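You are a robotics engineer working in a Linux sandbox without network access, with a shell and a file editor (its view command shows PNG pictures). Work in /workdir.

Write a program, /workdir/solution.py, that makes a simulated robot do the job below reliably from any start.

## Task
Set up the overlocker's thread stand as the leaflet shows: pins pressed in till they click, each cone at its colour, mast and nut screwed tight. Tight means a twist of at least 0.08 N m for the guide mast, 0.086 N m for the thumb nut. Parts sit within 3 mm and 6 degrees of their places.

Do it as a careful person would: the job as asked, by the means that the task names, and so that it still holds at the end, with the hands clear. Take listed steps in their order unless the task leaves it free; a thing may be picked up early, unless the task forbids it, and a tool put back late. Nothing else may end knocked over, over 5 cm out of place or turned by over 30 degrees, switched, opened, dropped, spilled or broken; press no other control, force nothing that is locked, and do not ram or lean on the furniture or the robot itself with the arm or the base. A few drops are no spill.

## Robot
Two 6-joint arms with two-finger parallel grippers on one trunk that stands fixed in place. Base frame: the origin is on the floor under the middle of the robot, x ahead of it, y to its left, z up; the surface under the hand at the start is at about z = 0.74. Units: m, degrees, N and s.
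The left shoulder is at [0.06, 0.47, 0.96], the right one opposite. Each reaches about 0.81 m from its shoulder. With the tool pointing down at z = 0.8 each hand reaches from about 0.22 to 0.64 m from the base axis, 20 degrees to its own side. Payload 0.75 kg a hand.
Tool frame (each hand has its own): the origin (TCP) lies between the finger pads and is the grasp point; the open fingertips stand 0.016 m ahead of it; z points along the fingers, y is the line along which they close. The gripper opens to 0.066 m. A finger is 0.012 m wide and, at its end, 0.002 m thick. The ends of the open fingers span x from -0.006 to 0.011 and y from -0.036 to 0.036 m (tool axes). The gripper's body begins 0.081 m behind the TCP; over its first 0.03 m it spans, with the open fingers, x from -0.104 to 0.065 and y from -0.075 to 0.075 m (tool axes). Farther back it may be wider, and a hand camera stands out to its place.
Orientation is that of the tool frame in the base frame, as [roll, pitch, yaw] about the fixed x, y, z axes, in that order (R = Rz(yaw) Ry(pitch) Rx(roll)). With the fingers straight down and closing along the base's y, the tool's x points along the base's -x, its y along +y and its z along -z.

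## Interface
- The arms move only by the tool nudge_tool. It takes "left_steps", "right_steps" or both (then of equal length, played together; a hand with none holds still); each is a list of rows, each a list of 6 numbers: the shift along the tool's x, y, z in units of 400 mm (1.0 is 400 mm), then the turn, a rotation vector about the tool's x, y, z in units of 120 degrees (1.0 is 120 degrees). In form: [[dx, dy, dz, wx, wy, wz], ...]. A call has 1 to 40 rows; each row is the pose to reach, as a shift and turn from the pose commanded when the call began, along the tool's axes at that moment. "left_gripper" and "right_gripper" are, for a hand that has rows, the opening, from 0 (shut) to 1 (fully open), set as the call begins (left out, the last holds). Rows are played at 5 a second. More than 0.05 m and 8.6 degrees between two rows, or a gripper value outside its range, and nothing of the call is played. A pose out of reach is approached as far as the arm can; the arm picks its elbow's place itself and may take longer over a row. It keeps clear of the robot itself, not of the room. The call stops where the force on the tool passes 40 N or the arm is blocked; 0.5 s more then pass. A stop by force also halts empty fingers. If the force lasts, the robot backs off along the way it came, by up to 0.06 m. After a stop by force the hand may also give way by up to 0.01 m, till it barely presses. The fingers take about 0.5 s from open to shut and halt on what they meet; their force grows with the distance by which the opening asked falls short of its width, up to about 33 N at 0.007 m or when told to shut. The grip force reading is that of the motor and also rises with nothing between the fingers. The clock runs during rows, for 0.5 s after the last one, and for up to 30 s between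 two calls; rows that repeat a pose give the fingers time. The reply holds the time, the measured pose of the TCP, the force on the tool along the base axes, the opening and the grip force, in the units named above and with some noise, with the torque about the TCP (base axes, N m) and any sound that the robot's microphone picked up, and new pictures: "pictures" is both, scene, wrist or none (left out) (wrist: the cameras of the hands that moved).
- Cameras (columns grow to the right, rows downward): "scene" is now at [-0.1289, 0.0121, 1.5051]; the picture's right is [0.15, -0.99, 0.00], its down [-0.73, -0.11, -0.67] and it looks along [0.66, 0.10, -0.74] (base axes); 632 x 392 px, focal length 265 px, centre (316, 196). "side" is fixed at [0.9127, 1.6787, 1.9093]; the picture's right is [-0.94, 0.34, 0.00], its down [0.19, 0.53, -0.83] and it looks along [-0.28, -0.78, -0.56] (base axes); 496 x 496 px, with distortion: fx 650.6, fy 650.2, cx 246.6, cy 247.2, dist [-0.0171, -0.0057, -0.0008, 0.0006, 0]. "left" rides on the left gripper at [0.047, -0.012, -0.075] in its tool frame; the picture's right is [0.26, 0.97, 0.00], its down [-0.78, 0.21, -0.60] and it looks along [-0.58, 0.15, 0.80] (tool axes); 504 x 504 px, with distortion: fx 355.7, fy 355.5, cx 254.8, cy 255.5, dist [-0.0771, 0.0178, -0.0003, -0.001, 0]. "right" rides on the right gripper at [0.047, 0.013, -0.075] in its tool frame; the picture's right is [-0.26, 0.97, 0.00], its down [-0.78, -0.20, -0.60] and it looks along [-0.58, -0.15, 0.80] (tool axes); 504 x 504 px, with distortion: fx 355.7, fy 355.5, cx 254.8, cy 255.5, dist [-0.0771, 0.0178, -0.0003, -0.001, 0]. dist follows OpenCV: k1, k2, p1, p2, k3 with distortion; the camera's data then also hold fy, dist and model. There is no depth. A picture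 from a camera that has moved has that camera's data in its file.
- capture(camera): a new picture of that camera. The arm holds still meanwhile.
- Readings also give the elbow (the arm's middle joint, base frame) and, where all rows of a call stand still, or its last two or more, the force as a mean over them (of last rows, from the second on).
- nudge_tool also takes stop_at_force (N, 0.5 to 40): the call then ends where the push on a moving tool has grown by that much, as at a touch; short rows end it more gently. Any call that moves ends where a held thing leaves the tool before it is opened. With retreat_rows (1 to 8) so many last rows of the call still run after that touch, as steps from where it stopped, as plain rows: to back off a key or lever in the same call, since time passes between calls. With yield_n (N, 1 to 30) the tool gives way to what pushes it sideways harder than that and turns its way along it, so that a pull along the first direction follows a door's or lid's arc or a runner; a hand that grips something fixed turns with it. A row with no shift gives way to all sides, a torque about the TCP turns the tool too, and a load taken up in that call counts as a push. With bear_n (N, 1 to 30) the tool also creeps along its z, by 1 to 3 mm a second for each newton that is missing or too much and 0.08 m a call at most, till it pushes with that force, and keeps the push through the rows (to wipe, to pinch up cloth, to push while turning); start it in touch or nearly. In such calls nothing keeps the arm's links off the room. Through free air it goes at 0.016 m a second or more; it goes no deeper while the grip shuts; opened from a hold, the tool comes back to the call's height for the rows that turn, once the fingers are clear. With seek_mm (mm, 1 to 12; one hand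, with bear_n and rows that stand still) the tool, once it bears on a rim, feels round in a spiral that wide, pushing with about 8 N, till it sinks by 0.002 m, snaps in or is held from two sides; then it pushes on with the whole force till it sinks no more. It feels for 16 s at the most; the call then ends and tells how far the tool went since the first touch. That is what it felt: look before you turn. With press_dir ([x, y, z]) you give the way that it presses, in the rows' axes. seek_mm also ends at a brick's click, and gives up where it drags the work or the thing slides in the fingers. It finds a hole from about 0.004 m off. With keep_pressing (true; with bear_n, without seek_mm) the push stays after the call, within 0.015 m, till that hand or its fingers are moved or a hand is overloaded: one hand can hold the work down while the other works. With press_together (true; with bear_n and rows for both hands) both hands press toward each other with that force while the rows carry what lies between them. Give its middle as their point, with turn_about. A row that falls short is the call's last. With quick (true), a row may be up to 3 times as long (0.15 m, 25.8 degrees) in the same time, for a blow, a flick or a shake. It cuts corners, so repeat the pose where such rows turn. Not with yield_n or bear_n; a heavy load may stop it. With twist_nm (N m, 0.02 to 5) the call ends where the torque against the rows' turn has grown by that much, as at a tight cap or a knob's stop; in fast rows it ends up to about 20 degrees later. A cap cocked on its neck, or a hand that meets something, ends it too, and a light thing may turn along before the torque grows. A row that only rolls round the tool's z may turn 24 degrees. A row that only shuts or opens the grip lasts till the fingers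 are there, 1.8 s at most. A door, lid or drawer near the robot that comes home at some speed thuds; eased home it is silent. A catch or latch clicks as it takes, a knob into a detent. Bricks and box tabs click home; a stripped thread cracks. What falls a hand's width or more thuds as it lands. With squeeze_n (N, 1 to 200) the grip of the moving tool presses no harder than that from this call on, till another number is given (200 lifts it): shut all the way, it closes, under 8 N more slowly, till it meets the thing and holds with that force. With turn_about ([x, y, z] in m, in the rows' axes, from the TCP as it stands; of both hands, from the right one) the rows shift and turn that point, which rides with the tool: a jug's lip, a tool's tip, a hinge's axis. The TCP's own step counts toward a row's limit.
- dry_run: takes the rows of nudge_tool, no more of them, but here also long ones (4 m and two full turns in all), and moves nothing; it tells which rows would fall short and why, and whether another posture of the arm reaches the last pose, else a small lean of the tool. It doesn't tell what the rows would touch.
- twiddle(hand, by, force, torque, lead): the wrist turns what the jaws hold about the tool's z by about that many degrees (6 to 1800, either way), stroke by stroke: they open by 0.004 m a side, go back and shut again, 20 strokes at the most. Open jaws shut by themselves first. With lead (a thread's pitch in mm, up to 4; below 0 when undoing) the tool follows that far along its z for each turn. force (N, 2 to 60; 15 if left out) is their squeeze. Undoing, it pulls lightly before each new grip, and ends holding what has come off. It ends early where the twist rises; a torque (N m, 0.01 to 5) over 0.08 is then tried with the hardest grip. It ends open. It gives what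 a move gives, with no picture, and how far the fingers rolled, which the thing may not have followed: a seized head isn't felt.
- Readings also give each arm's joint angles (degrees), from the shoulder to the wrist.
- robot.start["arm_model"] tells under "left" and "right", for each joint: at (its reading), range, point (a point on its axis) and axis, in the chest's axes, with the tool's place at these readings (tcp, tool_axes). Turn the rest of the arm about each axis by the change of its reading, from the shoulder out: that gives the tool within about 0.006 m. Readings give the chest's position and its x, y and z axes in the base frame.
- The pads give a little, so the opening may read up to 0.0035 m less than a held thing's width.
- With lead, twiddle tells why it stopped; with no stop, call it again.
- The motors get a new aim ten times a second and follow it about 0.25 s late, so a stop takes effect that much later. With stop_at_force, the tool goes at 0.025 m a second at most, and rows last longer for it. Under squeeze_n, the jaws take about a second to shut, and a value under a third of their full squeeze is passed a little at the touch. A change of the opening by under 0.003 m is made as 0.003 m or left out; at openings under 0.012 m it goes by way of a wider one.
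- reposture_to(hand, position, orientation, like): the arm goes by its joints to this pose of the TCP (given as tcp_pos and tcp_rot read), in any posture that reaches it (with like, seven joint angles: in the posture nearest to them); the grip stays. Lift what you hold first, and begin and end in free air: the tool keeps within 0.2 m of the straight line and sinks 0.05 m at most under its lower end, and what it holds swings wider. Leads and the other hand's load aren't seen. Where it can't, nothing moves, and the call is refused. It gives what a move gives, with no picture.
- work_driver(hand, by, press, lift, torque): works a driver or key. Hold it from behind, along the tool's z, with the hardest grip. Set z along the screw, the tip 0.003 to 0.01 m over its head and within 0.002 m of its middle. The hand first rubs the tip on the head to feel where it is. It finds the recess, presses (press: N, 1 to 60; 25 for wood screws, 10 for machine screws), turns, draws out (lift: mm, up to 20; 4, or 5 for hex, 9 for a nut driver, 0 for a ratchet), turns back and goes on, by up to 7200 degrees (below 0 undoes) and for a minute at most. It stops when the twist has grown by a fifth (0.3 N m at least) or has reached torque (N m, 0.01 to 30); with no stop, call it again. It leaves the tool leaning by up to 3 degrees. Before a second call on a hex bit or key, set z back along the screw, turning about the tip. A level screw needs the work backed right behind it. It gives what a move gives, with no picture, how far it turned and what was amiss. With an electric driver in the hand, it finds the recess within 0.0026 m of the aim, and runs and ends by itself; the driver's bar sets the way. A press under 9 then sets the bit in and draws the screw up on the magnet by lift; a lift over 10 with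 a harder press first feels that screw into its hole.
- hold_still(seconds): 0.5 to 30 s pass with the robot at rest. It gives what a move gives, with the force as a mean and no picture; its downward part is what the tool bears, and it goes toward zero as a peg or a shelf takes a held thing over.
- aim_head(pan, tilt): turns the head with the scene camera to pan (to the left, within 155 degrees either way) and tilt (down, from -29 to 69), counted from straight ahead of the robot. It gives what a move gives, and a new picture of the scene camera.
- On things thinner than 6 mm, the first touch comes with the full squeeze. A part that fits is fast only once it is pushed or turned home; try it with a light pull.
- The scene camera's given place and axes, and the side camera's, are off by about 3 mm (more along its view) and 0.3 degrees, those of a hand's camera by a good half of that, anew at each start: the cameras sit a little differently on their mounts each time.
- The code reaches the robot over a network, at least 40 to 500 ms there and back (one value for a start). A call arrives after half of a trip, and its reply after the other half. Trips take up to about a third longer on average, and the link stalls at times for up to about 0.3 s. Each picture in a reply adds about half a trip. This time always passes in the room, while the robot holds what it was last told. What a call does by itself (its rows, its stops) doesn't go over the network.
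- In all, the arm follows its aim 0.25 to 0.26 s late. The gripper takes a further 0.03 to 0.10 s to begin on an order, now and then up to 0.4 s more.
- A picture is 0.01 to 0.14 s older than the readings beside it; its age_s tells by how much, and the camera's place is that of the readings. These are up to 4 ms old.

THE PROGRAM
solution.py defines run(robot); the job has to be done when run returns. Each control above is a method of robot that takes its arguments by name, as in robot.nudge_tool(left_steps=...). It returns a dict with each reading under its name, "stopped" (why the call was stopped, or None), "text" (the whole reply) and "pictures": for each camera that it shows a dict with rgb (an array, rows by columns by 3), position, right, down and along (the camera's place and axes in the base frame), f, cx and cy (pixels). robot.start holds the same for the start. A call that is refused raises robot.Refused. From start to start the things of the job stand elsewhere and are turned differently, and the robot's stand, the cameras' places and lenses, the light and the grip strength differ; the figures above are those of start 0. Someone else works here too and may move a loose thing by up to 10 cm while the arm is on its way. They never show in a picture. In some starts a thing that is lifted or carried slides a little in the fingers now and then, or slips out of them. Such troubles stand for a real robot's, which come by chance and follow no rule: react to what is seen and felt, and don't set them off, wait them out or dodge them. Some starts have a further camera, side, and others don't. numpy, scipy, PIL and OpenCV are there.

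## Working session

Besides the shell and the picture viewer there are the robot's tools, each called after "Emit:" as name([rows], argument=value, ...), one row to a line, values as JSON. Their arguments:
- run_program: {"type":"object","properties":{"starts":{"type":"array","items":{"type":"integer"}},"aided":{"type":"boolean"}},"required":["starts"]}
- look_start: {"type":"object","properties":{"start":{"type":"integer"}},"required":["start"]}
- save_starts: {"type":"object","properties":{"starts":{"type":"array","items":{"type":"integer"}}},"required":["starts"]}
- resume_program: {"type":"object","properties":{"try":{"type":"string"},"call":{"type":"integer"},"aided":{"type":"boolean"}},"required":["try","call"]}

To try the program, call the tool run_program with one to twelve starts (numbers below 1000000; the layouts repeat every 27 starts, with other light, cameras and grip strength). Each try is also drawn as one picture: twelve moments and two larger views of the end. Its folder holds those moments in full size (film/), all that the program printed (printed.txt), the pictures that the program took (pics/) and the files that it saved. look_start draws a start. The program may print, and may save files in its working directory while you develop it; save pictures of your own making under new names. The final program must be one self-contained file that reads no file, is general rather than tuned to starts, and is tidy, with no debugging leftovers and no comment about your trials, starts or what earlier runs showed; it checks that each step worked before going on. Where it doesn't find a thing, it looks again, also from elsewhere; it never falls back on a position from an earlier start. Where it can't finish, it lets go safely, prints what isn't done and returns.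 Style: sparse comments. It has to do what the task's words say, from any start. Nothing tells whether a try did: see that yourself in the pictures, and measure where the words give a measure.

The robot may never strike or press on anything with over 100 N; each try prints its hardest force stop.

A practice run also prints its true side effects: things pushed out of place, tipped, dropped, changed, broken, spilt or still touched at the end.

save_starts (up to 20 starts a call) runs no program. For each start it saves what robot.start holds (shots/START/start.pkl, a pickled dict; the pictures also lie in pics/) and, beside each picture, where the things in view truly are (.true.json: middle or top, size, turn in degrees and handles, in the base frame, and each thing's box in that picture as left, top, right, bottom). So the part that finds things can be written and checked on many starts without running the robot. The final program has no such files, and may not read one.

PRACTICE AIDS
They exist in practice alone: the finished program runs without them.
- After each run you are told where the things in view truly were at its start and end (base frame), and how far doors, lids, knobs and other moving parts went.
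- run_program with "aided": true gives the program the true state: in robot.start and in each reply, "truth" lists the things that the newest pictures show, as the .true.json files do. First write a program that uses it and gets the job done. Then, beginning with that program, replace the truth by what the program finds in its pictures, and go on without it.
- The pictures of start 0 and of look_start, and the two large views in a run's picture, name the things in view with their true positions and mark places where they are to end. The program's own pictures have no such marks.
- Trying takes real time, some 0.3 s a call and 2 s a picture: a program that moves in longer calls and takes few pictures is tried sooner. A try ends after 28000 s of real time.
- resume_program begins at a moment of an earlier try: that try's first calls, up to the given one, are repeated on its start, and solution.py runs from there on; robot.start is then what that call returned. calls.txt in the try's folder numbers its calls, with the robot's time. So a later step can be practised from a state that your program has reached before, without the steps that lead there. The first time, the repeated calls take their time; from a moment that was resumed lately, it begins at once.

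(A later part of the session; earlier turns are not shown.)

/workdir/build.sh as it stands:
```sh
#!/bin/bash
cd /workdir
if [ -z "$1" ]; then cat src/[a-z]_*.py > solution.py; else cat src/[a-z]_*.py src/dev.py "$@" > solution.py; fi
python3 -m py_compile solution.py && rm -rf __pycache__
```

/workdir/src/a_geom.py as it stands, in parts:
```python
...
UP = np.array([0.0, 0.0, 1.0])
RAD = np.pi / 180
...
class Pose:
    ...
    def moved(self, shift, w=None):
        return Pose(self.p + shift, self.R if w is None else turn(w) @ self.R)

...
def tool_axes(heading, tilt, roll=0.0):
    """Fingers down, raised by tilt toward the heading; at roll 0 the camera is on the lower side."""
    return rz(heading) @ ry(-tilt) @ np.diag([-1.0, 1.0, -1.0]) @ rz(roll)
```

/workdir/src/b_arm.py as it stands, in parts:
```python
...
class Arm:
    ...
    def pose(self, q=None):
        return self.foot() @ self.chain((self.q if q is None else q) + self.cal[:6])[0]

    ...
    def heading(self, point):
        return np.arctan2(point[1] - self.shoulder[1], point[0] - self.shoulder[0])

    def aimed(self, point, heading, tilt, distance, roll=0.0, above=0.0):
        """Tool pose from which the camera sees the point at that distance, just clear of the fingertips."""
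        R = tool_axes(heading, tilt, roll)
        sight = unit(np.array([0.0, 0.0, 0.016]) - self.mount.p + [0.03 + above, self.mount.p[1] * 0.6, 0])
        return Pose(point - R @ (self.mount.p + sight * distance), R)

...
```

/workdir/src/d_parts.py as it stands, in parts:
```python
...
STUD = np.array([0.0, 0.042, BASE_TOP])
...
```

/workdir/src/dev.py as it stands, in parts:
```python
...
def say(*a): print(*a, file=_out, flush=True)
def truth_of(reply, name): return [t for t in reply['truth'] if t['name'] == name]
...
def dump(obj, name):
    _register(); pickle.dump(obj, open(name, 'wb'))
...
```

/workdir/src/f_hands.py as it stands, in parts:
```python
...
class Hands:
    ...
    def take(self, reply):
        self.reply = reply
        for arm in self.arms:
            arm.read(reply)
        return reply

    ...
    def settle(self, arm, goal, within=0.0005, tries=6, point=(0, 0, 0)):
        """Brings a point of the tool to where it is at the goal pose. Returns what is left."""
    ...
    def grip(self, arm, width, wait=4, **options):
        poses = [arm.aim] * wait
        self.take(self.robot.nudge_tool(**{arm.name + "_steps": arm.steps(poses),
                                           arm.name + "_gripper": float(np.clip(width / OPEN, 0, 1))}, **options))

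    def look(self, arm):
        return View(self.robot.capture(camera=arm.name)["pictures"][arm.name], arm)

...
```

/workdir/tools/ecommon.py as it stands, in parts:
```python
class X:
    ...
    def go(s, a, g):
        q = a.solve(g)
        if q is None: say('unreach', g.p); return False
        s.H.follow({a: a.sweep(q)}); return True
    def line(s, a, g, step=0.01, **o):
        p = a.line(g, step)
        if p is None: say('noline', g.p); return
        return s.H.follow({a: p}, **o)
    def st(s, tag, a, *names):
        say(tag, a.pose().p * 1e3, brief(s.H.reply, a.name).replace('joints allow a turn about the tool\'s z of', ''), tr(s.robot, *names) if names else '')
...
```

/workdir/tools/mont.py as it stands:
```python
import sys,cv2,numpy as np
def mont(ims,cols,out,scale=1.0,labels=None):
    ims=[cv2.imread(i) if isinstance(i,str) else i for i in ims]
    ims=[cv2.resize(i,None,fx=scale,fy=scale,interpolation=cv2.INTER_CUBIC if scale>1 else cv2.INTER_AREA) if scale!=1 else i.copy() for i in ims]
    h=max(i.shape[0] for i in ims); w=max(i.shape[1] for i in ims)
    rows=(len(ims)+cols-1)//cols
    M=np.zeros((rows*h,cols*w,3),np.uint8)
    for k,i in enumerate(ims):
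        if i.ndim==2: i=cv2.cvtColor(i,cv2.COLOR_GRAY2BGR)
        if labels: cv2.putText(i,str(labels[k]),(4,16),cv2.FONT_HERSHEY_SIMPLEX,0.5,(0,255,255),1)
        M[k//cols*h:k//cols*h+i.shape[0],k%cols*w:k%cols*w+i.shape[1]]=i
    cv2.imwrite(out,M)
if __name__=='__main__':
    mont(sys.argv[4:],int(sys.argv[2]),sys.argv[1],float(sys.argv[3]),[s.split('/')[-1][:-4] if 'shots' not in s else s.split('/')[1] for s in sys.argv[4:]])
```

Emit:
resume_program(try="010_start0", call=20, aided=true)

```text
start 0: the program ran to its end; ended at 124 s after 50 calls; force stops 2, the hardest at 44 N; side effects: none; picture: runs/012_start0/film.png
truly, at the start (base frame, m): stand base middle [0.416, 0.091, 0.756], turned -89.0 degrees; cone holder middle [0.255, 0.361, 0.757], turned 75.0 degrees; overlock cone middle [0.638, -0.231, 0.792], turned 67.0 degrees; cone holder middle [0.59, 0.125, 0.757], turned -62.0 degrees; overlock cone middle [0.37, -0.193, 0.792], turned -140.0 degrees; cone holder middle [0.271, 0.171, 0.757], turned -123.0 degrees; overlock cone middle [0.393, -0.352, 0.792], turned 162.0 degrees; cone holder middle [0.264, -0.054, 0.757], turned 76.0 degrees; overlock cone middle [0.516, -0.202, 0.792], turned 60.0 degrees; thread guide middle [0.368, 0.443, 0.753], turned -85.0 degrees; spool pin middle [0.52, 0.47, 0.791], turned -62.0 degrees; spool pin middle [0.539, 0.435, 0.791], turned -62.0 degrees; spool pin middle [0.557, 0.399, 0.791], turned -62.0 degrees; spool pin middle [0.576, 0.364, 0.791], turned -62.0 degrees; guide mast middle [0.598, 0.322, 0.858], turned -62.0 degrees; thumb nut middle [0.274, -0.198, 0.75], turned 167.0 degrees
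truly, at the end (base frame, m): stand base middle [0.382, 0.061, 0.756], turned -95.0 degrees; cone holder middle [0.255, 0.361, 0.757], turned 75.0 degrees; overlock cone middle [0.638, -0.231, 0.792], turned 67.0 degrees; cone holder middle [0.59, 0.125, 0.757], turned -62.0 degrees; overlock cone middle [0.37, -0.193, 0.792], turned -140.0 degrees; cone holder middle [0.271, 0.171, 0.757], turned -123.0 degrees; overlock cone middle [0.393, -0.352, 0.792], turned 162.0 degrees; cone holder middle [0.264, -0.054, 0.757], turned 76.0 degrees; overlock cone middle [0.516, -0.202, 0.792], turned 60.0 degrees; thread guide middle [0.368, 0.443, 0.753], turned -85.0 degrees; spool pin middle [0.52, 0.47, 0.791], turned -62.0 degrees; spool pin middle [0.539, 0.435, 0.791], turned -62.0 degrees; spool pin middle [0.557, 0.399, 0.791], turned -62.0 degrees; spool pin middle [0.576, 0.364, 0.791], turned -62.0 degrees; guide mast middle [0.598, 0.322, 0.858], turned -62.0 degrees; thumb nut middle [0.274, -0.198, 0.75], turned 167.0 degrees
```

```bash
cd /workdir; cat runs/012_start0/out.txt | cut -c1-330 | sed 's/stop=None//; s/stand base//; s/left  \[[^]]*\]//'
```

```text
at stud [460.9   89.78 777.2 ] t=79.0 F=[-0.5, 1.5, -0.9] M=[-0.08, -0.06, -0.03] op=0.0252 gf=0.0  left : [170.0, -170.0] 
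  haul miss [-7.53 -7.34 -0.06] bias [ 0.86 -1.47 -0.43  0.32  0.07  0.32] [460.84  89.79 777.23] t=82.4 F=[3.5, 2.2, -0.8] M=[-0.23, 0.06, -0.05] op=0.0051 gf=33.0  left : [170.0, -170.0] [('', [0.416, 0.091, 0.756], -89.0, 0)]
  haul miss [-15.15 -14.46  -0.28] bias [ 2.36 -1.52 -0.28  1.05  0.02  0.72] [460.84  89.46 777.22] t=83.9 F=[11.7, 6.6, 1.1] M=[-0.15, 0.33, -0.01] op=0.0054 gf=32.8  left : [180.0, -170.0] [('', [0.416, 0.091, 0.756], -89.0, 0)]
  haul miss [-8.93 -8.22 -0.8 ] bias [ 3.   -1.46 -0.28  2.12  0.01  0.47] [446.99  75.78 777.52] t=85.3 F=[11.3, 9.7, 4.9] M=[0.31, -0.04, -0.13] op=0.0054 gf=32.9  left : [180.0, -170.0] [('', [0.399, 0.077, 0.756], -92.0, 0)]
  haul miss [-0.79 -1.05 -0.53] bias [ 3.09 -1.26 -0.58  2.19  0.24  0.72] [431.23  61.17 777.03] t=86.7 F=[15.6, 5.9, 3.6] M=[0.37, -0.2, -0.19] op=0.0054 gf=33.2  left : [180.0, -160.0] [('', [0.384, 0.065, 0.756], -94.0, 0)]
  haul miss [ 1.66  1.18 -0.63] bias [ 2.95 -1.04 -0.92  2.09  0.52  0.88] [428.78  58.93 777.13] t=88.2 F=[10.0, 10.3, 0.7] M=[-0.02, -0.15, -0.08] op=0.0051 gf=33.2  left : [180.0, -160.0] [('', [0.383, 0.064, 0.756], -94.0, 0)]
  haul miss [ 5.42  3.81 -0.59] bias [ 2.48 -0.98 -0.94  1.89  0.33  0.64] [425.02  56.31 777.09] t=89.6 F=[-3.3, 21.3, -0.4] M=[-0.17, -0.48, -0.13] op=0.0051 gf=32.2  left : [180.0, -160.0] [('', [0.38, 0.062, 0.756], -95.0, 0)]
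at side [316.88 203.27 761.25] t=113.5 F=[-0.5, 1.7, -2.2] M=[0.19, 0.14, -0.06] op=0.0 gf=24.4  left : [130.0, -210.0] 
  haul miss [ 1.26  2.75 -5.38] bias [-0.28 -0.4  -0.49  0.03 -0.21  0.01] [327.31 200.47 766.59] t=114.7 F=[-8.1, 7.2, 7.0] M=[-0.07, -0.05, 0.04] op=0.0 gf=24.3  left : [130.0, -220.0] [('', [0.38, 0.062, 0.756], -95.0, 0)]
  haul miss [12.21  4.89 -6.95] bias [-1.45  0.89 -1.45 -0.78 -0.62 -0.07] [328.06 198.29 768.12] t=116.0 F=[1.2, -3.7, 7.4] M=[0.18, 0.23, 0.01] op=0.0 gf=0.0 stop=stopped in row 3 (left hand): the force on the tool passed its limit at 44 N (the readings are from after the stop); the commanded pose is now the measured one left 
  haul miss [ 8.58 -2.46 -1.57] bias [-0.44 -0.58 -1.06  0.04 -0.86 -0.2 ] [330.26 196.56 771.82] t=118.7 F=[-17.6, 10.6, 6.5] M=[-0.15, -0.15, -0.11] op=0.0 gf=0.0  left : [130.0, -220.0] | stops so far: 1, the hardest at 44 N [('', [0.38, 0.062, 0.756], -95.0, 0)]
  haul miss [16.08 -3.65 -1.52] bias [-1.2   0.38 -2.63 -0.69 -1.64 -0.16] [332.77 194.18 771.77] t=120.0 F=[1.4, -3.8, -0.1] M=[-0.02, -0.01, -0.04] op=0.0 gf=0.0 stop=stopped in row 3 (left hand): the force on the tool passed its limit at 40 N (the readings are from after the stop); the commanded pose is now the measured one l
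```

```bash
cd /workdir; ls runs/012_start0/pics | tail -22 | tr '\n' ' '; ls runs/012_start0/film | tr '\n' ' '; python3 - <<'E'
import sys,glob; sys.path.insert(0,'tools')
from mont import *
f=sorted(glob.glob('runs/012_start0/pics/*left.png'))[-3:]+sorted(glob.glob('runs/012_start0/pics/*scene.png'))[-2:]
mont(f,3,'v/a.png')
E
```

```text
052_scene.json 052_scene.png 054_scene.json 054_scene.png 056_scene.json 056_scene.png 058_left.json 058_left.png 063_scene.json 063_scene.png 075_scene.json 075_scene.png 077_scene.json 077_scene.png 079_left.json 079_left.png 081_scene.json 081_scene.png 083_scene.json 083_scene.png 085_left.json 085_left.png 00_58s.png 01_71s.png 02_76s.png 03_83s.png 04_85s.png 05_88s.png 06_90s.png 07_97s.png 08_110s.png 09_116s.png 10_119s.png 11_124s.png 
```

View /workdir/v/a.png

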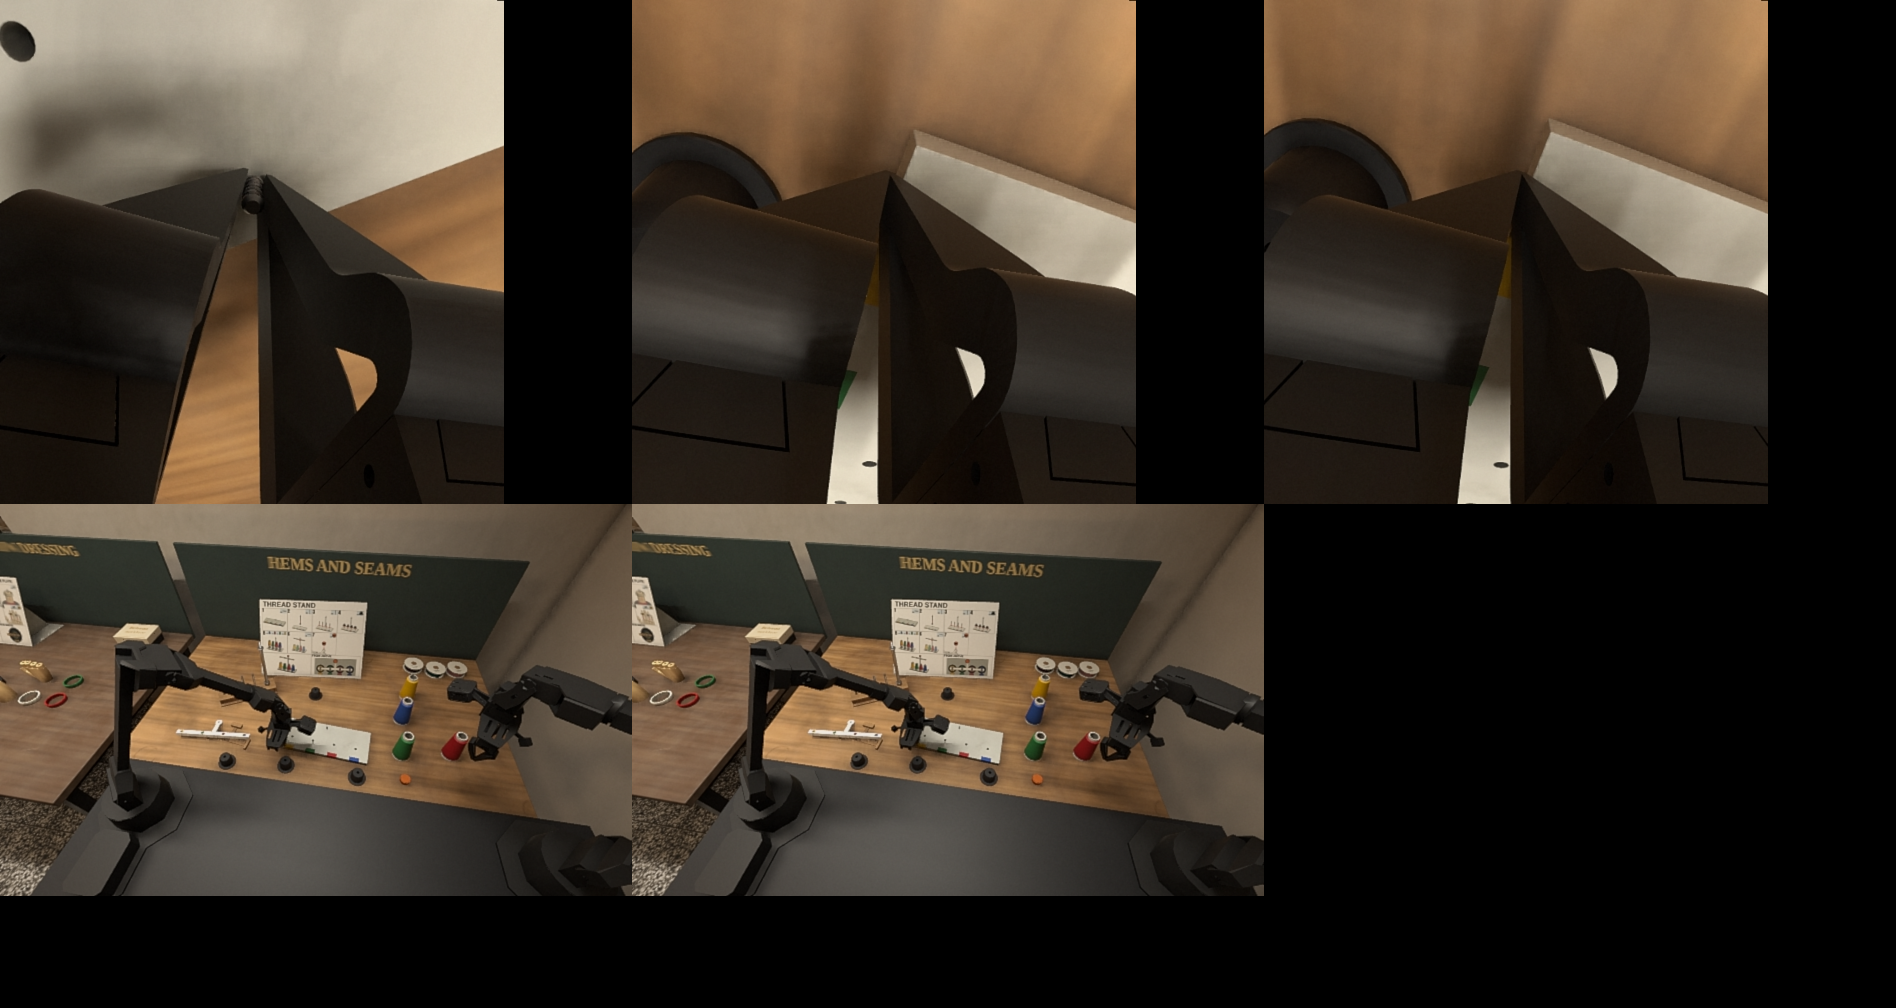

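```bash
cd /workdir
cat > tools/e9.py <<'E'
def main(robot):
    x = X(robot, '010_start0/ck.pkl'); H, base = x.H, x.base; L, R = H.arms
    m = np.array([0.598, 0.322, 0.9455]); s = base(STUD)
    G = Pose(m, tool_axes(L.heading(m), 0)); G = Pose(G([-0.0025, 0, 0]), G.R)
    x.go(L, Pose([0.5, 0.33, 1.03], G.R)); H.grip(L, 0.05); x.line(L, G.moved([-0.012, 0, 0.045])); x.line(L, G); H.settle(L, G); x.st('at mast', L); H.look(L)
    H.grip(L, 0, 6); x.st('grip', L, 'guide mast'); H.look(L)
    x.line(L, G.moved([0, 0, 0.03])); x.st('lift', L, 'guide mast')
    x.line(L, G.moved([-0.03, 0, 0.045]))
    G = Pose([s[0], s[1], 0.9455 + 0.012], tool_axes(L.heading(s), 0)); G = Pose(G([-0.0025, 0, 0]), G.R)
    x.go(L, G.moved([-0.01, 0.01, 0.04])); x.line(L, G.moved(UP * 0.02)); H.settle(L, G.moved(UP * 0.02)); x.st('over', L, 'guide mast')
    x.go(R, R.aimed(s + UP * 0.02, 50 * RAD, 45 * RAD, 0.25).moved([0,0,0.02])); H.look(R); H.look(L)
    dump((H, base), 'ck.pkl'); say('checkpoint', robot.n, s)
    for k in range(8):
        x.line(L, G.moved(UP * (0.017 - 0.003 * k)), learn=False); x.st(f'down {k}', L); 
        r = robot.capture(camera='right'); say([(t['centre'], t['foot_top_z'], t['tilt'], t['yaw']) for t in truth_of(r, 'guide mast')])
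E
./build.sh tools/ecommon.py tools/e9.py
```

```text
(no output)
```

Emit:
resume_program(try="010_start0", call=20, aided=true)

```text
start 0: the program ran to its end; ended at 124 s after 45 calls; force stops 0; side effects: cone mast is still touched; picture: runs/013_start0/film.png
truly, at the start (base frame, m): stand base middle [0.416, 0.091, 0.756], turned -89.0 degrees; cone holder middle [0.255, 0.361, 0.757], turned 75.0 degrees; overlock cone middle [0.638, -0.231, 0.792], turned 67.0 degrees; cone holder middle [0.59, 0.125, 0.757], turned -62.0 degrees; overlock cone middle [0.37, -0.193, 0.792], turned -140.0 degrees; cone holder middle [0.271, 0.171, 0.757], turned -123.0 degrees; overlock cone middle [0.393, -0.352, 0.792], turned 162.0 degrees; cone holder middle [0.264, -0.054, 0.757], turned 76.0 degrees; overlock cone middle [0.516, -0.202, 0.792], turned 60.0 degrees; thread guide middle [0.368, 0.443, 0.753], turned -85.0 degrees; spool pin middle [0.52, 0.47, 0.791], turned -62.0 degrees; spool pin middle [0.539, 0.435, 0.791], turned -62.0 degrees; spool pin middle [0.557, 0.399, 0.791], turned -62.0 degrees; spool pin middle [0.576, 0.364, 0.791], turned -62.0 degrees; guide mast middle [0.598, 0.322, 0.858], turned -62.0 degrees; thumb nut middle [0.274, -0.198, 0.75], turned 167.0 degrees
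truly, at the end (base frame, m): stand base middle [0.416, 0.091, 0.756], turned -89.0 degrees; cone holder middle [0.255, 0.361, 0.757], turned 75.0 degrees; overlock cone middle [0.638, -0.231, 0.792], turned 67.0 degrees; cone holder middle [0.59, 0.125, 0.757], turned -62.0 degrees; overlock cone middle [0.37, -0.193, 0.792], turned -140.0 degrees; cone holder middle [0.271, 0.171, 0.757], turned -123.0 degrees; overlock cone middle [0.393, -0.352, 0.792], turned 162.0 degrees; cone holder middle [0.264, -0.054, 0.757], turned 76.0 degrees; overlock cone middle [0.516, -0.202, 0.792], turned 60.0 degrees; thread guide middle [0.368, 0.443, 0.753], turned -85.0 degrees; spool pin middle [0.52, 0.47, 0.791], turned -62.0 degrees; spool pin middle [0.539, 0.435, 0.791], turned -62.0 degrees; spool pin middle [0.557, 0.399, 0.791], turned -62.0 degrees; spool pin middle [0.576, 0.364, 0.791], turned -62.0 degrees; guide mast middle [0.46, 0.09, 0.884], turned -95.0 degrees; thumb nut middle [0.274, -0.198, 0.75], turned 167.0 degrees
```

```bash
cd /workdir; cat > o.sh <<'E'
#!/bin/bash
d=$(ls -d /workdir/runs/* | tail -1); [ -n "$1" ] && d=$(ls -d /workdir/runs/$1* | tail -1)
cat $d/out.txt | sed 's/stop=None//; s/\(left\|right\) : \[[^]]*\]//g; s/ \+/ /g' | cut -c1-${2:-360}
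E
chmod +x o.sh; ./o.sh; python3 - <<'E'
import sys,glob; sys.path.insert(0,'tools')
from mont import *
r=sorted(glob.glob('runs/013_start0/pics/*right.png'))
f=sorted(glob.glob('runs/013_start0/pics/*left.png'))[-3:]+[r[-9],r[-5],r[-1]]
mont(f,3,'v/a.png',0.8)
E
```

```text
at mast [600.23 321.58 946.58] t=81.8 F=[11.5, -4.2, 2.1] M=[0.04, 0.29, 0.0] op=0.0501 gf=0.1 
grip [600.18 321.55 947.04] t=84.0 F=[-2.0, 0.1, -0.8] M=[-0.04, -0.17, 0.0] op=0.0195 gf=33.0 [('guide mast', [0.598, 0.322, 0.859], -62.0, 0)]
lift [600.28 321.43 986.2 ] t=86.5 F=[-22.2, 6.3, -7.3] M=[-0.14, -0.26, -0.02] op=0.0195 gf=33.6 [('guide mast', [0.599, 0.322, 0.898], -62.0, 1)]
over [460.59 90.42 981.69] t=103.9 F=[9.5, -10.7, 5.0] M=[0.26, 0.16, 0.05] op=0.0195 gf=33.3 [('guide mast', [0.46, 0.091, 0.893], -91.0, 1)]
checkpoint 29 [0.46 0.09 0.76]
down 0 [459.47 90.39 972.96] t=110.0 F=[-1.4, 1.6, -1.7] M=[0.09, 0.12, -0.02] op=0.0195 gf=33.3 
[([0.458, 0.091, 0.885], [0.773, 0.997], 0, -91.0)]
down 1 [459.98 90.21 974.22] t=111.8 F=[-14.4, 13.9, -7.6] M=[-0.17, -0.26, 0.02] op=0.0195 gf=33.3 
[([0.458, 0.091, 0.886], [0.774, 0.998], 0, -91.0)]
down 2 [461.82 90.67 972.97] t=113.6 F=[-14.2, 15.4, -8.9] M=[-0.24, -0.18, -0.03] op=0.0195 gf=33.0 
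[([0.46, 0.091, 0.885], [0.773, 0.997], 0, -90.0)]
down 3 [461.1 89.73 974.72] t=115.5 F=[-18.6, 18.0, -8.3] M=[-0.19, -0.27, 0.02] op=0.0192 gf=32.8 
[([0.46, 0.091, 0.887], [0.775, 0.999], 1, -91.0)]
down 4 [460.95 89.86 967.93] t=117.5 F=[-15.9, 15.6, -7.3] M=[-0.24, -0.16, 0.01] op=0.018 gf=32.6 
[([0.459, 0.091, 0.885], [0.773, 0.997], 0, -92.0)]
down 5 [461.99 89.3 967.36] t=119.3 F=[-8.6, 7.3, -2.9] M=[-0.11, -0.27, 0.01] op=0.018 gf=33.1 
[([0.46, 0.09, 0.884], [0.772, 0.996], 0, -93.0)]
down 6 [461.92 88.67 965.32] t=121.3 F=[8.7, -10.2, 9.7] M=[0.17, 0.34, 0.02] op=0.0174 gf=33.3 
[([0.46, 0.09, 0.884], [0.772, 0.996], 0, -95.0)]
down 7 [462.34 88.37 965.02] t=123.4 F=[-11.0, 10.5, -1.0] M=[-0.29, -0.2, 0.02] op=0.0174 gf=32.9 
[([0.46, 0.09, 0.884], [0.772, 0.996], 0, -95.0)]
```

View /workdir/v/a.png

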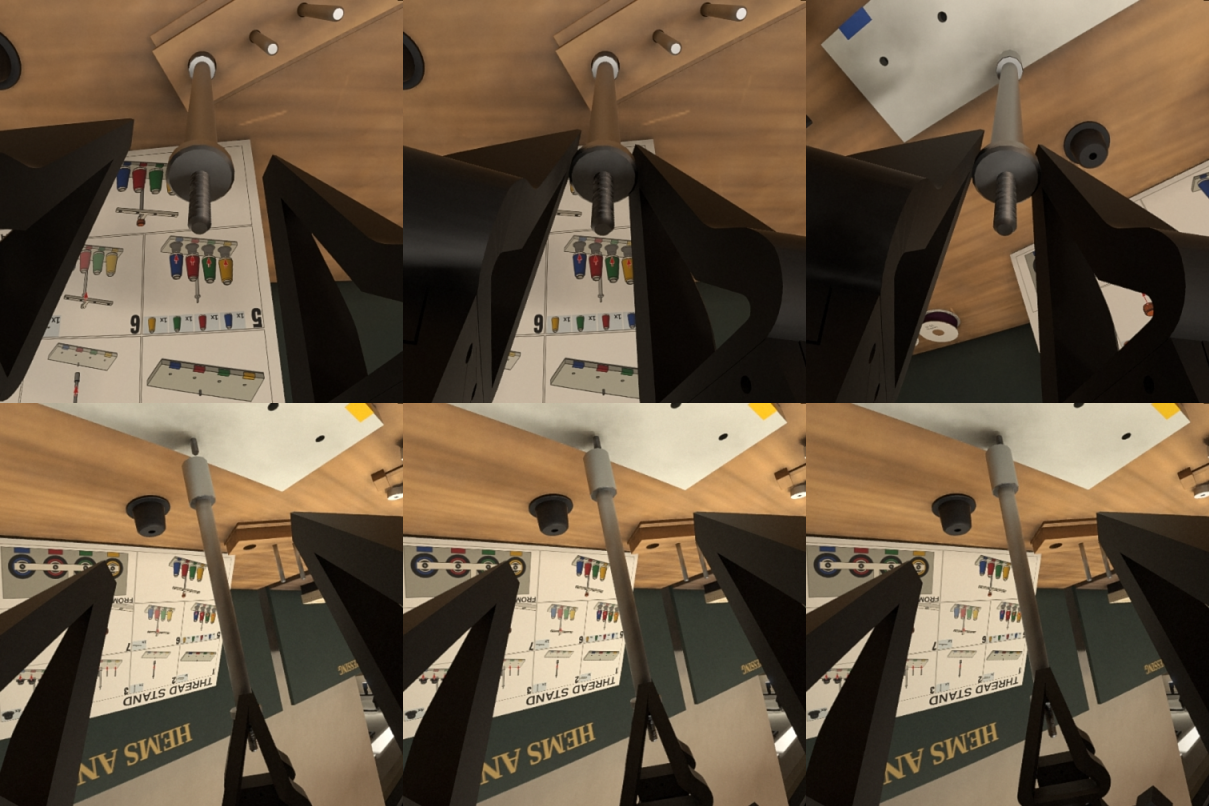

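```bash
cd /workdir; cat >> tools/ecommon.py <<'E'
def tt(robot, cam, name):
    r = robot.capture(camera=cam); return [(t['centre'], t['foot_top_z'], t['tilt'], t['yaw']) for t in truth_of(r, name)]
def roll_rows(deg, step=20):
    n = int(abs(deg) / step + .999)
    return [[0, 0, 0, 0, 0, deg * k / n / 120] for k in range(1, n + 1)]
E
cat > tools/e10.py <<'E'
def main(robot):
    x = X(robot, '013_start0/ck.pkl'); H, base = x.H, x.base; L, R = H.arms
    def st(tag): x.st(tag, L); say('    ', tt(robot, 'right', 'guide mast'))
    H.take(robot.nudge_tool(left_steps=roll_rows(-150))); st('back')
    H.take(robot.nudge_tool(left_steps=[[0] * 6] * 15, bear_n=4)); st('bear')
    for k in range(4):
        H.take(robot.nudge_tool(left_steps=roll_rows(75, 10), bear_n=4)); st('roll')
    for k in range(6):
        H.take(robot.twiddle(hand='left', by=360, force=15, lead=1.0, torque=0.06)); st('twiddle')
E
./build.sh tools/ecommon.py tools/e10.py
```

```text
(no output)
```

Emit:
resume_program(try="013_start0", call=29, aided=true)

```text
start 0: the program ran to its end; ended at 339 s after 24 calls; force stops 0; side effects: cone mast is still touched; picture: runs/014_start0/film.png
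truly, at the start (base frame, m): stand base middle [0.416, 0.091, 0.756], turned -89.0 degrees; cone holder middle [0.255, 0.361, 0.757], turned 75.0 degrees; overlock cone middle [0.638, -0.231, 0.792], turned 67.0 degrees; cone holder middle [0.59, 0.125, 0.757], turned -62.0 degrees; overlock cone middle [0.37, -0.193, 0.792], turned -140.0 degrees; cone holder middle [0.271, 0.171, 0.757], turned -123.0 degrees; overlock cone middle [0.393, -0.352, 0.792], turned 162.0 degrees; cone holder middle [0.264, -0.054, 0.757], turned 76.0 degrees; overlock cone middle [0.516, -0.202, 0.792], turned 60.0 degrees; thread guide middle [0.368, 0.443, 0.753], turned -85.0 degrees; spool pin middle [0.52, 0.47, 0.791], turned -62.0 degrees; spool pin middle [0.539, 0.435, 0.791], turned -62.0 degrees; spool pin middle [0.557, 0.399, 0.791], turned -62.0 degrees; spool pin middle [0.576, 0.364, 0.791], turned -62.0 degrees; guide mast middle [0.598, 0.322, 0.858], turned -62.0 degrees; thumb nut middle [0.274, -0.198, 0.75], turned 167.0 degrees
truly, at the end (base frame, m): stand base middle [0.416, 0.091, 0.756], turned -89.0 degrees; cone holder middle [0.255, 0.361, 0.757], turned 75.0 degrees; overlock cone middle [0.638, -0.231, 0.792], turned 67.0 degrees; cone holder middle [0.59, 0.125, 0.757], turned -62.0 degrees; overlock cone middle [0.37, -0.193, 0.792], turned -140.0 degrees; cone holder middle [0.271, 0.171, 0.757], turned -123.0 degrees; overlock cone middle [0.393, -0.352, 0.792], turned 162.0 degrees; cone holder middle [0.264, -0.054, 0.757], turned 76.0 degrees; overlock cone middle [0.516, -0.202, 0.792], turned 60.0 degrees; thread guide middle [0.368, 0.443, 0.753], turned -85.0 degrees; spool pin middle [0.52, 0.47, 0.791], turned -62.0 degrees; spool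 pin middle [0.539, 0.435, 0.791], turned -62.0 degrees; spool pin middle [0.558, 0.399, 0.791], turned -62.0 degrees; spool pin middle [0.576, 0.364, 0.791], turned -62.0 degrees; guide mast middle [0.599, 0.319, 0.858], turned 116.0 degrees; thumb nut middle [0.274, -0.198, 0.75], turned 167.0 degrees
```

```bash
cd /workdir; ./o.sh "" 600; tail -5 runs/013_start0/calls.txt; sed -n 18,32p runs/013_start0/calls.txt
```

```text
back [600.38 320.92 947.34] t=82.4 F=[5.5, -1.7, 0.0] M=[0.06, 0.18, 0.0] op=0.0501 gf=0.1 
 [([0.598, 0.322, 0.858], [0.746, 0.97], 0, -62.0)]
bear [601.39 320.75 901.01] t=86.2 F=[16.4, -4.8, 1.9] M=[0.06, 0.29, 0.0] op=0.0501 gf=0.1 
 [([0.598, 0.322, 0.858], [0.746, 0.97], 0, -62.0)]
roll [604.61 320.57 889.84] t=88.6 F=[9.8, -3.1, 8.7] M=[0.01, -0.02, 0.1] op=0.0501 gf=0.0 
 [([0.599, 0.323, 0.858], [0.746, 0.97], 0, -67.0)]
roll [604.36 320.91 889.81] t=91.1 F=[-2.4, 0.2, 4.2] M=[-0.12, -0.25, 0.06] op=0.0501 gf=0.0 
 [([0.6, 0.323, 0.858], [0.746, 0.97], 1, -69.0)]
roll [602.85 321.89 890.02] t=93.5 F=[-11.3, 3.5, 1.8] M=[-0.18, -0.27, 0.05] op=0.0501 gf=0.1 
 [([0.6, 0.322, 0.858], [0.746, 0.97], 1, -71.0)]
roll [605.53 321.97 889.96] t=95.9 F=[2.9, -0.8, 8.8] M=[-0.17, -0.03, 0.09] op=0.0501 gf=0.2 
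 [([0.6, 0.322, 0.858], [0.746, 0.97], 1, -77.0)]
twiddle [603.4 322.35 899.85] t=142.7 F=[16.0, -4.1, 4.8] M=[-0.02, 0.22, 0.05] op=0.0105 gf=17.4 stop=the arm has no room for the strokes fingers rolled: 85.0 | strokes: 4 | stopped: the arm has no room for the strokes 
 [([0.597, 0.323, 0.858], [0.746, 0.97], 1, -148.0)]
twiddle [603.25 321.87 901.31] t=212.5 F=[17.7, -4.8, 2.3] M=[0.13, 0.28, 0.02] op=0.066 gf=0.0 fingers rolled: 89.0 | strokes: 2 
 [([0.599, 0.323, 0.858], [0.746, 0.97], 0, 141.0)]
twiddle [604.19 320.5 901.97] t=240.4 F=[18.3, -6.1, 6.5] M=[-0.06, 0.36, 0.06] op=0.012 gf=12.7 stop=the arm has no room for the strokes fingers rolled: 14.0 | strokes: 3 | stopped: the arm has no room for the strokes 
 [([0.599, 0.322, 0.858], [0.746, 0.97], 1, 128.0)]
twiddle [600.91 319.61 897.44] t=271.7 F=[7.5, -3.8, -0.3] M=[0.15, 0.36, 0.04] op=0.0123 gf=16.3 stop=the arm has no room for the strokes fingers rolled: 3.0 | strokes: 3 | stopped: the arm has no room for the strokes 
 [([0.599, 0.321, 0.859], [0.746, 0.971], 1, 126.0)]
twiddle [599.64 318.47 893.85] t=315.0 F=[-4.0, 2.1, -2.2] M=[-0.02, -0.15, 0.0] op=0.0414 gf=0.0 stop=the twist at the wrist rose to the torque asked for fingers rolled: 2.0 | strokes: 3 | stopped: the twist at the wrist rose to the torque asked for 
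 [([0.599, 0.322, 0.858], [0.746, 0.97], 0, 124.0)]
twiddle [597.55 318.03 894.65] t=339.1 F=[-6.7, 2.0, -0.1] M=[-0.11, -0.09, 0.03] op=0.0123 gf=13.7 stop=the arm has no room for the strokes fingers rolled: 4.0 | strokes: 3 | stopped: the arm has no room for the strokes 
 [([0.599, 0.319, 0.858], [0.746, 0.971], 2, 116.0)]
61 119.4 s capture
62 121.3 s nudge_tool
63 121.5 s capture
64 123.4 s nudge_tool
65 123.5 s capture
18 48.9 s nudge_tool
19 57.5 s nudge_tool
20 61.4 s nudge_tool
21 64.4 s nudge_tool
22 66.0 s nudge_tool
23 69.5 s nudge_tool
24 72.0 s nudge_tool
25 73.6 s nudge_tool
26 75.2 s nudge_tool
27 76.9 s nudge_tool
28 78.5 s nudge_tool
29 80.2 s nudge_tool
30 81.8 s nudge_tool
31 81.9 s capture
32 84.0 s nudge_tool
```

```bash
cd /workdir
cat > tools/e10.py <<'E'
def main(robot):
    x = X(robot, '013_start0/ck.pkl'); H, base = x.H, x.base; L, R = H.arms
    def st(tag): x.st(tag, L); say('    ', tt(robot, 'right', 'guide mast'))
    H.take(robot.nudge_tool(left_steps=roll_rows(-150))); st('back')
    H.take(robot.nudge_tool(left_steps=[[0] * 6] * 15, bear_n=3)); st('bear')
    for k in range(4):
        H.take(robot.nudge_tool(left_steps=roll_rows(75, 10), bear_n=3)); st('roll')
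    for k in range(2):
        H.take(robot.twiddle(hand='left', by=360, force=15, lead=1.0, torque=0.06)); st('twiddle')
E
./build.sh tools/ecommon.py tools/e10.py
```

```text
(no output)
```

Emit:
resume_program(try="013_start0", call=49, aided=true)

```text
start 0: the program ran to its end; ended at 190 s after 16 calls; force stops 0; side effects: cone mast is still touched; picture: runs/015_start0/film.png
truly, at the start (base frame, m): stand base middle [0.416, 0.091, 0.756], turned -89.0 degrees; cone holder middle [0.255, 0.361, 0.757], turned 75.0 degrees; overlock cone middle [0.638, -0.231, 0.792], turned 67.0 degrees; cone holder middle [0.59, 0.125, 0.757], turned -62.0 degrees; overlock cone middle [0.37, -0.193, 0.792], turned -140.0 degrees; cone holder middle [0.271, 0.171, 0.757], turned -123.0 degrees; overlock cone middle [0.393, -0.352, 0.792], turned 162.0 degrees; cone holder middle [0.264, -0.054, 0.757], turned 76.0 degrees; overlock cone middle [0.516, -0.202, 0.792], turned 60.0 degrees; thread guide middle [0.368, 0.443, 0.753], turned -85.0 degrees; spool pin middle [0.52, 0.47, 0.791], turned -62.0 degrees; spool pin middle [0.539, 0.435, 0.791], turned -62.0 degrees; spool pin middle [0.557, 0.399, 0.791], turned -62.0 degrees; spool pin middle [0.576, 0.364, 0.791], turned -62.0 degrees; guide mast middle [0.598, 0.322, 0.858], turned -62.0 degrees; thumb nut middle [0.274, -0.198, 0.75], turned 167.0 degrees
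truly, at the end (base frame, m): stand base middle [0.416, 0.091, 0.756], turned -89.0 degrees; cone holder middle [0.255, 0.361, 0.757], turned 75.0 degrees; overlock cone middle [0.638, -0.231, 0.792], turned 67.0 degrees; cone holder middle [0.59, 0.125, 0.757], turned -62.0 degrees; overlock cone middle [0.37, -0.193, 0.792], turned -140.0 degrees; cone holder middle [0.271, 0.171, 0.757], turned -123.0 degrees; overlock cone middle [0.393, -0.352, 0.792], turned 162.0 degrees; cone holder middle [0.264, -0.054, 0.757], turned 76.0 degrees; overlock cone middle [0.516, -0.202, 0.792], turned 60.0 degrees; thread guide middle [0.368, 0.443, 0.753], turned -85.0 degrees; spool pin middle [0.52, 0.47, 0.791], turned -62.0 degrees; spool pin middle [0.539, 0.435, 0.791], turned -62.0 degrees; spool pin middle [0.557, 0.399, 0.791], turned -62.0 degrees; spool pin middle [0.576, 0.364, 0.791], turned -62.0 degrees; guide mast middle [0.458, 0.092, 0.873], turned 58.0 degrees; thumb nut middle [0.274, -0.198, 0.75], turned 167.0 degrees
```

```bash
cd /workdir; ./o.sh "" 600
```

```text
back [460.39 89.19 983.83] t=110.6 F=[9.4, -9.6, 4.8] M=[0.18, 0.2, 0.02] op=0.0195 gf=32.6 
 [([0.46, 0.087, 0.894], [0.782, 1.006], 1, 59.0)]
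bear [461.89 88.49 971.78] t=114.4 F=[10.9, -12.1, 9.5] M=[0.19, 0.12, 0.0] op=0.0195 gf=33.5 
 [([0.461, 0.087, 0.884], [0.772, 0.996], 0, 59.0)]
roll [461.47 89.4 970.69] t=116.8 F=[5.5, -5.8, 3.7] M=[0.24, 0.14, 0.05] op=0.0192 gf=33.3 
 [([0.459, 0.09, 0.883], [0.771, 0.995], 1, -16.0)]
roll [461.56 90.39 960.33] t=119.2 F=[-16.1, 16.2, -7.7] M=[-0.31, -0.19, 0.0] op=0.0186 gf=33.0 
 [([0.458, 0.092, 0.874], [0.762, 0.986], 0, -96.0)]
roll [458.79 89.47 959.95] t=121.7 F=[-6.9, 4.6, 2.8] M=[-0.06, 0.01, 0.11] op=0.0186 gf=32.9 
 [([0.459, 0.092, 0.874], [0.762, 0.986], 0, -172.0)]
roll [459.68 91.98 958.97] t=124.1 F=[-5.0, 2.9, 9.7] M=[0.16, 0.38, 0.06] op=0.0186 gf=33.0 
 [([0.46, 0.092, 0.874], [0.762, 0.986], 1, 112.0)]
twiddle [458.61 92.41 955.95] t=160.6 F=[3.9, -4.6, 1.2] M=[0.16, 0.05, 0.06] op=0.018 gf=16.2 stop=the arm has no room for the strokes fingers rolled: 55.0 | strokes: 4 | stopped: the arm has no room for the strokes 
 [([0.458, 0.092, 0.874], [0.761, 0.986], 0, 58.0)]
twiddle [458.23 92.93 947.1 ] t=190.1 F=[3.5, -1.6, 2.1] M=[0.02, -0.16, -0.02] op=0.0162 gf=12.3 stop=the arm has no room for the strokes fingers rolled: 2.0 | strokes: 3 | stopped: the arm has no room for the strokes 
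 [([0.458, 0.092, 0.874], [0.761, 0.986], 0, 58.0)]
```

```bash
cd /workdir; tail -n +49 runs/015_start0/calls.txt | head -10 | tr '\n' ';'; cat > tools/e11.py <<'E'
def main(robot):
    x = X(robot, '013_start0/ck.pkl'); H, base = x.H, x.base; L, R = H.arms
    def st(tag): r = H.reply; say(tag, L.pose().p * 1e3, 'q5', round(L.q[5] / RAD, 1), 'Mz', r['left_moment'][2], r['left_opening'], r['stopped'], r['text'].split('\n')[-1][:80] if 'ound' in r['text'] else '', tt(robot, 'right', 'guide mast'))
    H.take(robot.start)
    for stroke in range(6):
        H.take(robot.nudge_tool(left_steps=[[0] * 6] * 3, left_gripper=0.55)); st('open')
        H.take(robot.nudge_tool(left_steps=roll_rows(L.q[5] / RAD - 150, 24))); st('back')
        H.take(robot.nudge_tool(left_steps=[[0] * 6] * 4, left_gripper=0)); st('shut')
        for k in range(5):
            H.take(robot.nudge_tool(left_steps=roll_rows(60, 15))); st('  roll')
E
./build.sh tools/ecommon.py tools/e11.py
```

```text
49 108.3 s capture;50 110.6 s nudge_tool;51 110.7 s capture;52 114.4 s nudge_tool;53 114.5 s capture;54 116.8 s nudge_tool;55 117.0 s capture;56 119.2 s nudge_tool;57 119.4 s capture;58 121.7 s nudge_tool;
```

Emit:
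resume_program(try="015_start0", call=56, aided=true)

```text
start 0: the program ran to its end; ended at 209 s after 96 calls; force stops 0; side effects: cone mast is still touched; picture: runs/016_start0/film.png
truly, at the start (base frame, m): stand base middle [0.416, 0.091, 0.756], turned -89.0 degrees; cone holder middle [0.255, 0.361, 0.757], turned 75.0 degrees; overlock cone middle [0.638, -0.231, 0.792], turned 67.0 degrees; cone holder middle [0.59, 0.125, 0.757], turned -62.0 degrees; overlock cone middle [0.37, -0.193, 0.792], turned -140.0 degrees; cone holder middle [0.271, 0.171, 0.757], turned -123.0 degrees; overlock cone middle [0.393, -0.352, 0.792], turned 162.0 degrees; cone holder middle [0.264, -0.054, 0.757], turned 76.0 degrees; overlock cone middle [0.516, -0.202, 0.792], turned 60.0 degrees; thread guide middle [0.368, 0.443, 0.753], turned -85.0 degrees; spool pin middle [0.52, 0.47, 0.791], turned -62.0 degrees; spool pin middle [0.539, 0.435, 0.791], turned -62.0 degrees; spool pin middle [0.557, 0.399, 0.791], turned -62.0 degrees; spool pin middle [0.576, 0.364, 0.791], turned -62.0 degrees; guide mast middle [0.598, 0.322, 0.858], turned -62.0 degrees; thumb nut middle [0.274, -0.198, 0.75], turned 167.0 degrees
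truly, at the end (base frame, m): stand base middle [0.417, 0.091, 0.756], turned -89.0 degrees; cone holder middle [0.255, 0.361, 0.757], turned 75.0 degrees; overlock cone middle [0.638, -0.231, 0.792], turned 67.0 degrees; cone holder middle [0.59, 0.125, 0.757], turned -62.0 degrees; overlock cone middle [0.37, -0.193, 0.792], turned -140.0 degrees; cone holder middle [0.271, 0.171, 0.757], turned -123.0 degrees; overlock cone middle [0.393, -0.352, 0.792], turned 162.0 degrees; cone holder middle [0.264, -0.054, 0.757], turned 76.0 degrees; overlock cone middle [0.516, -0.202, 0.792], turned 60.0 degrees; thread guide middle [0.368, 0.443, 0.753], turned -85.0 degrees; spool pin middle [0.52, 0.47, 0.791], turned -62.0 degrees; spool pin middle [0.539, 0.435, 0.791], turned -62.0 degrees; spool pin middle [0.557, 0.399, 0.791], turned -62.0 degrees; spool pin middle [0.576, 0.364, 0.791], turned -62.0 degrees; guide mast middle [0.459, 0.091, 0.87], turned -51.0 degrees; thumb nut middle [0.274, -0.198, 0.75], turned 167.0 degrees
```

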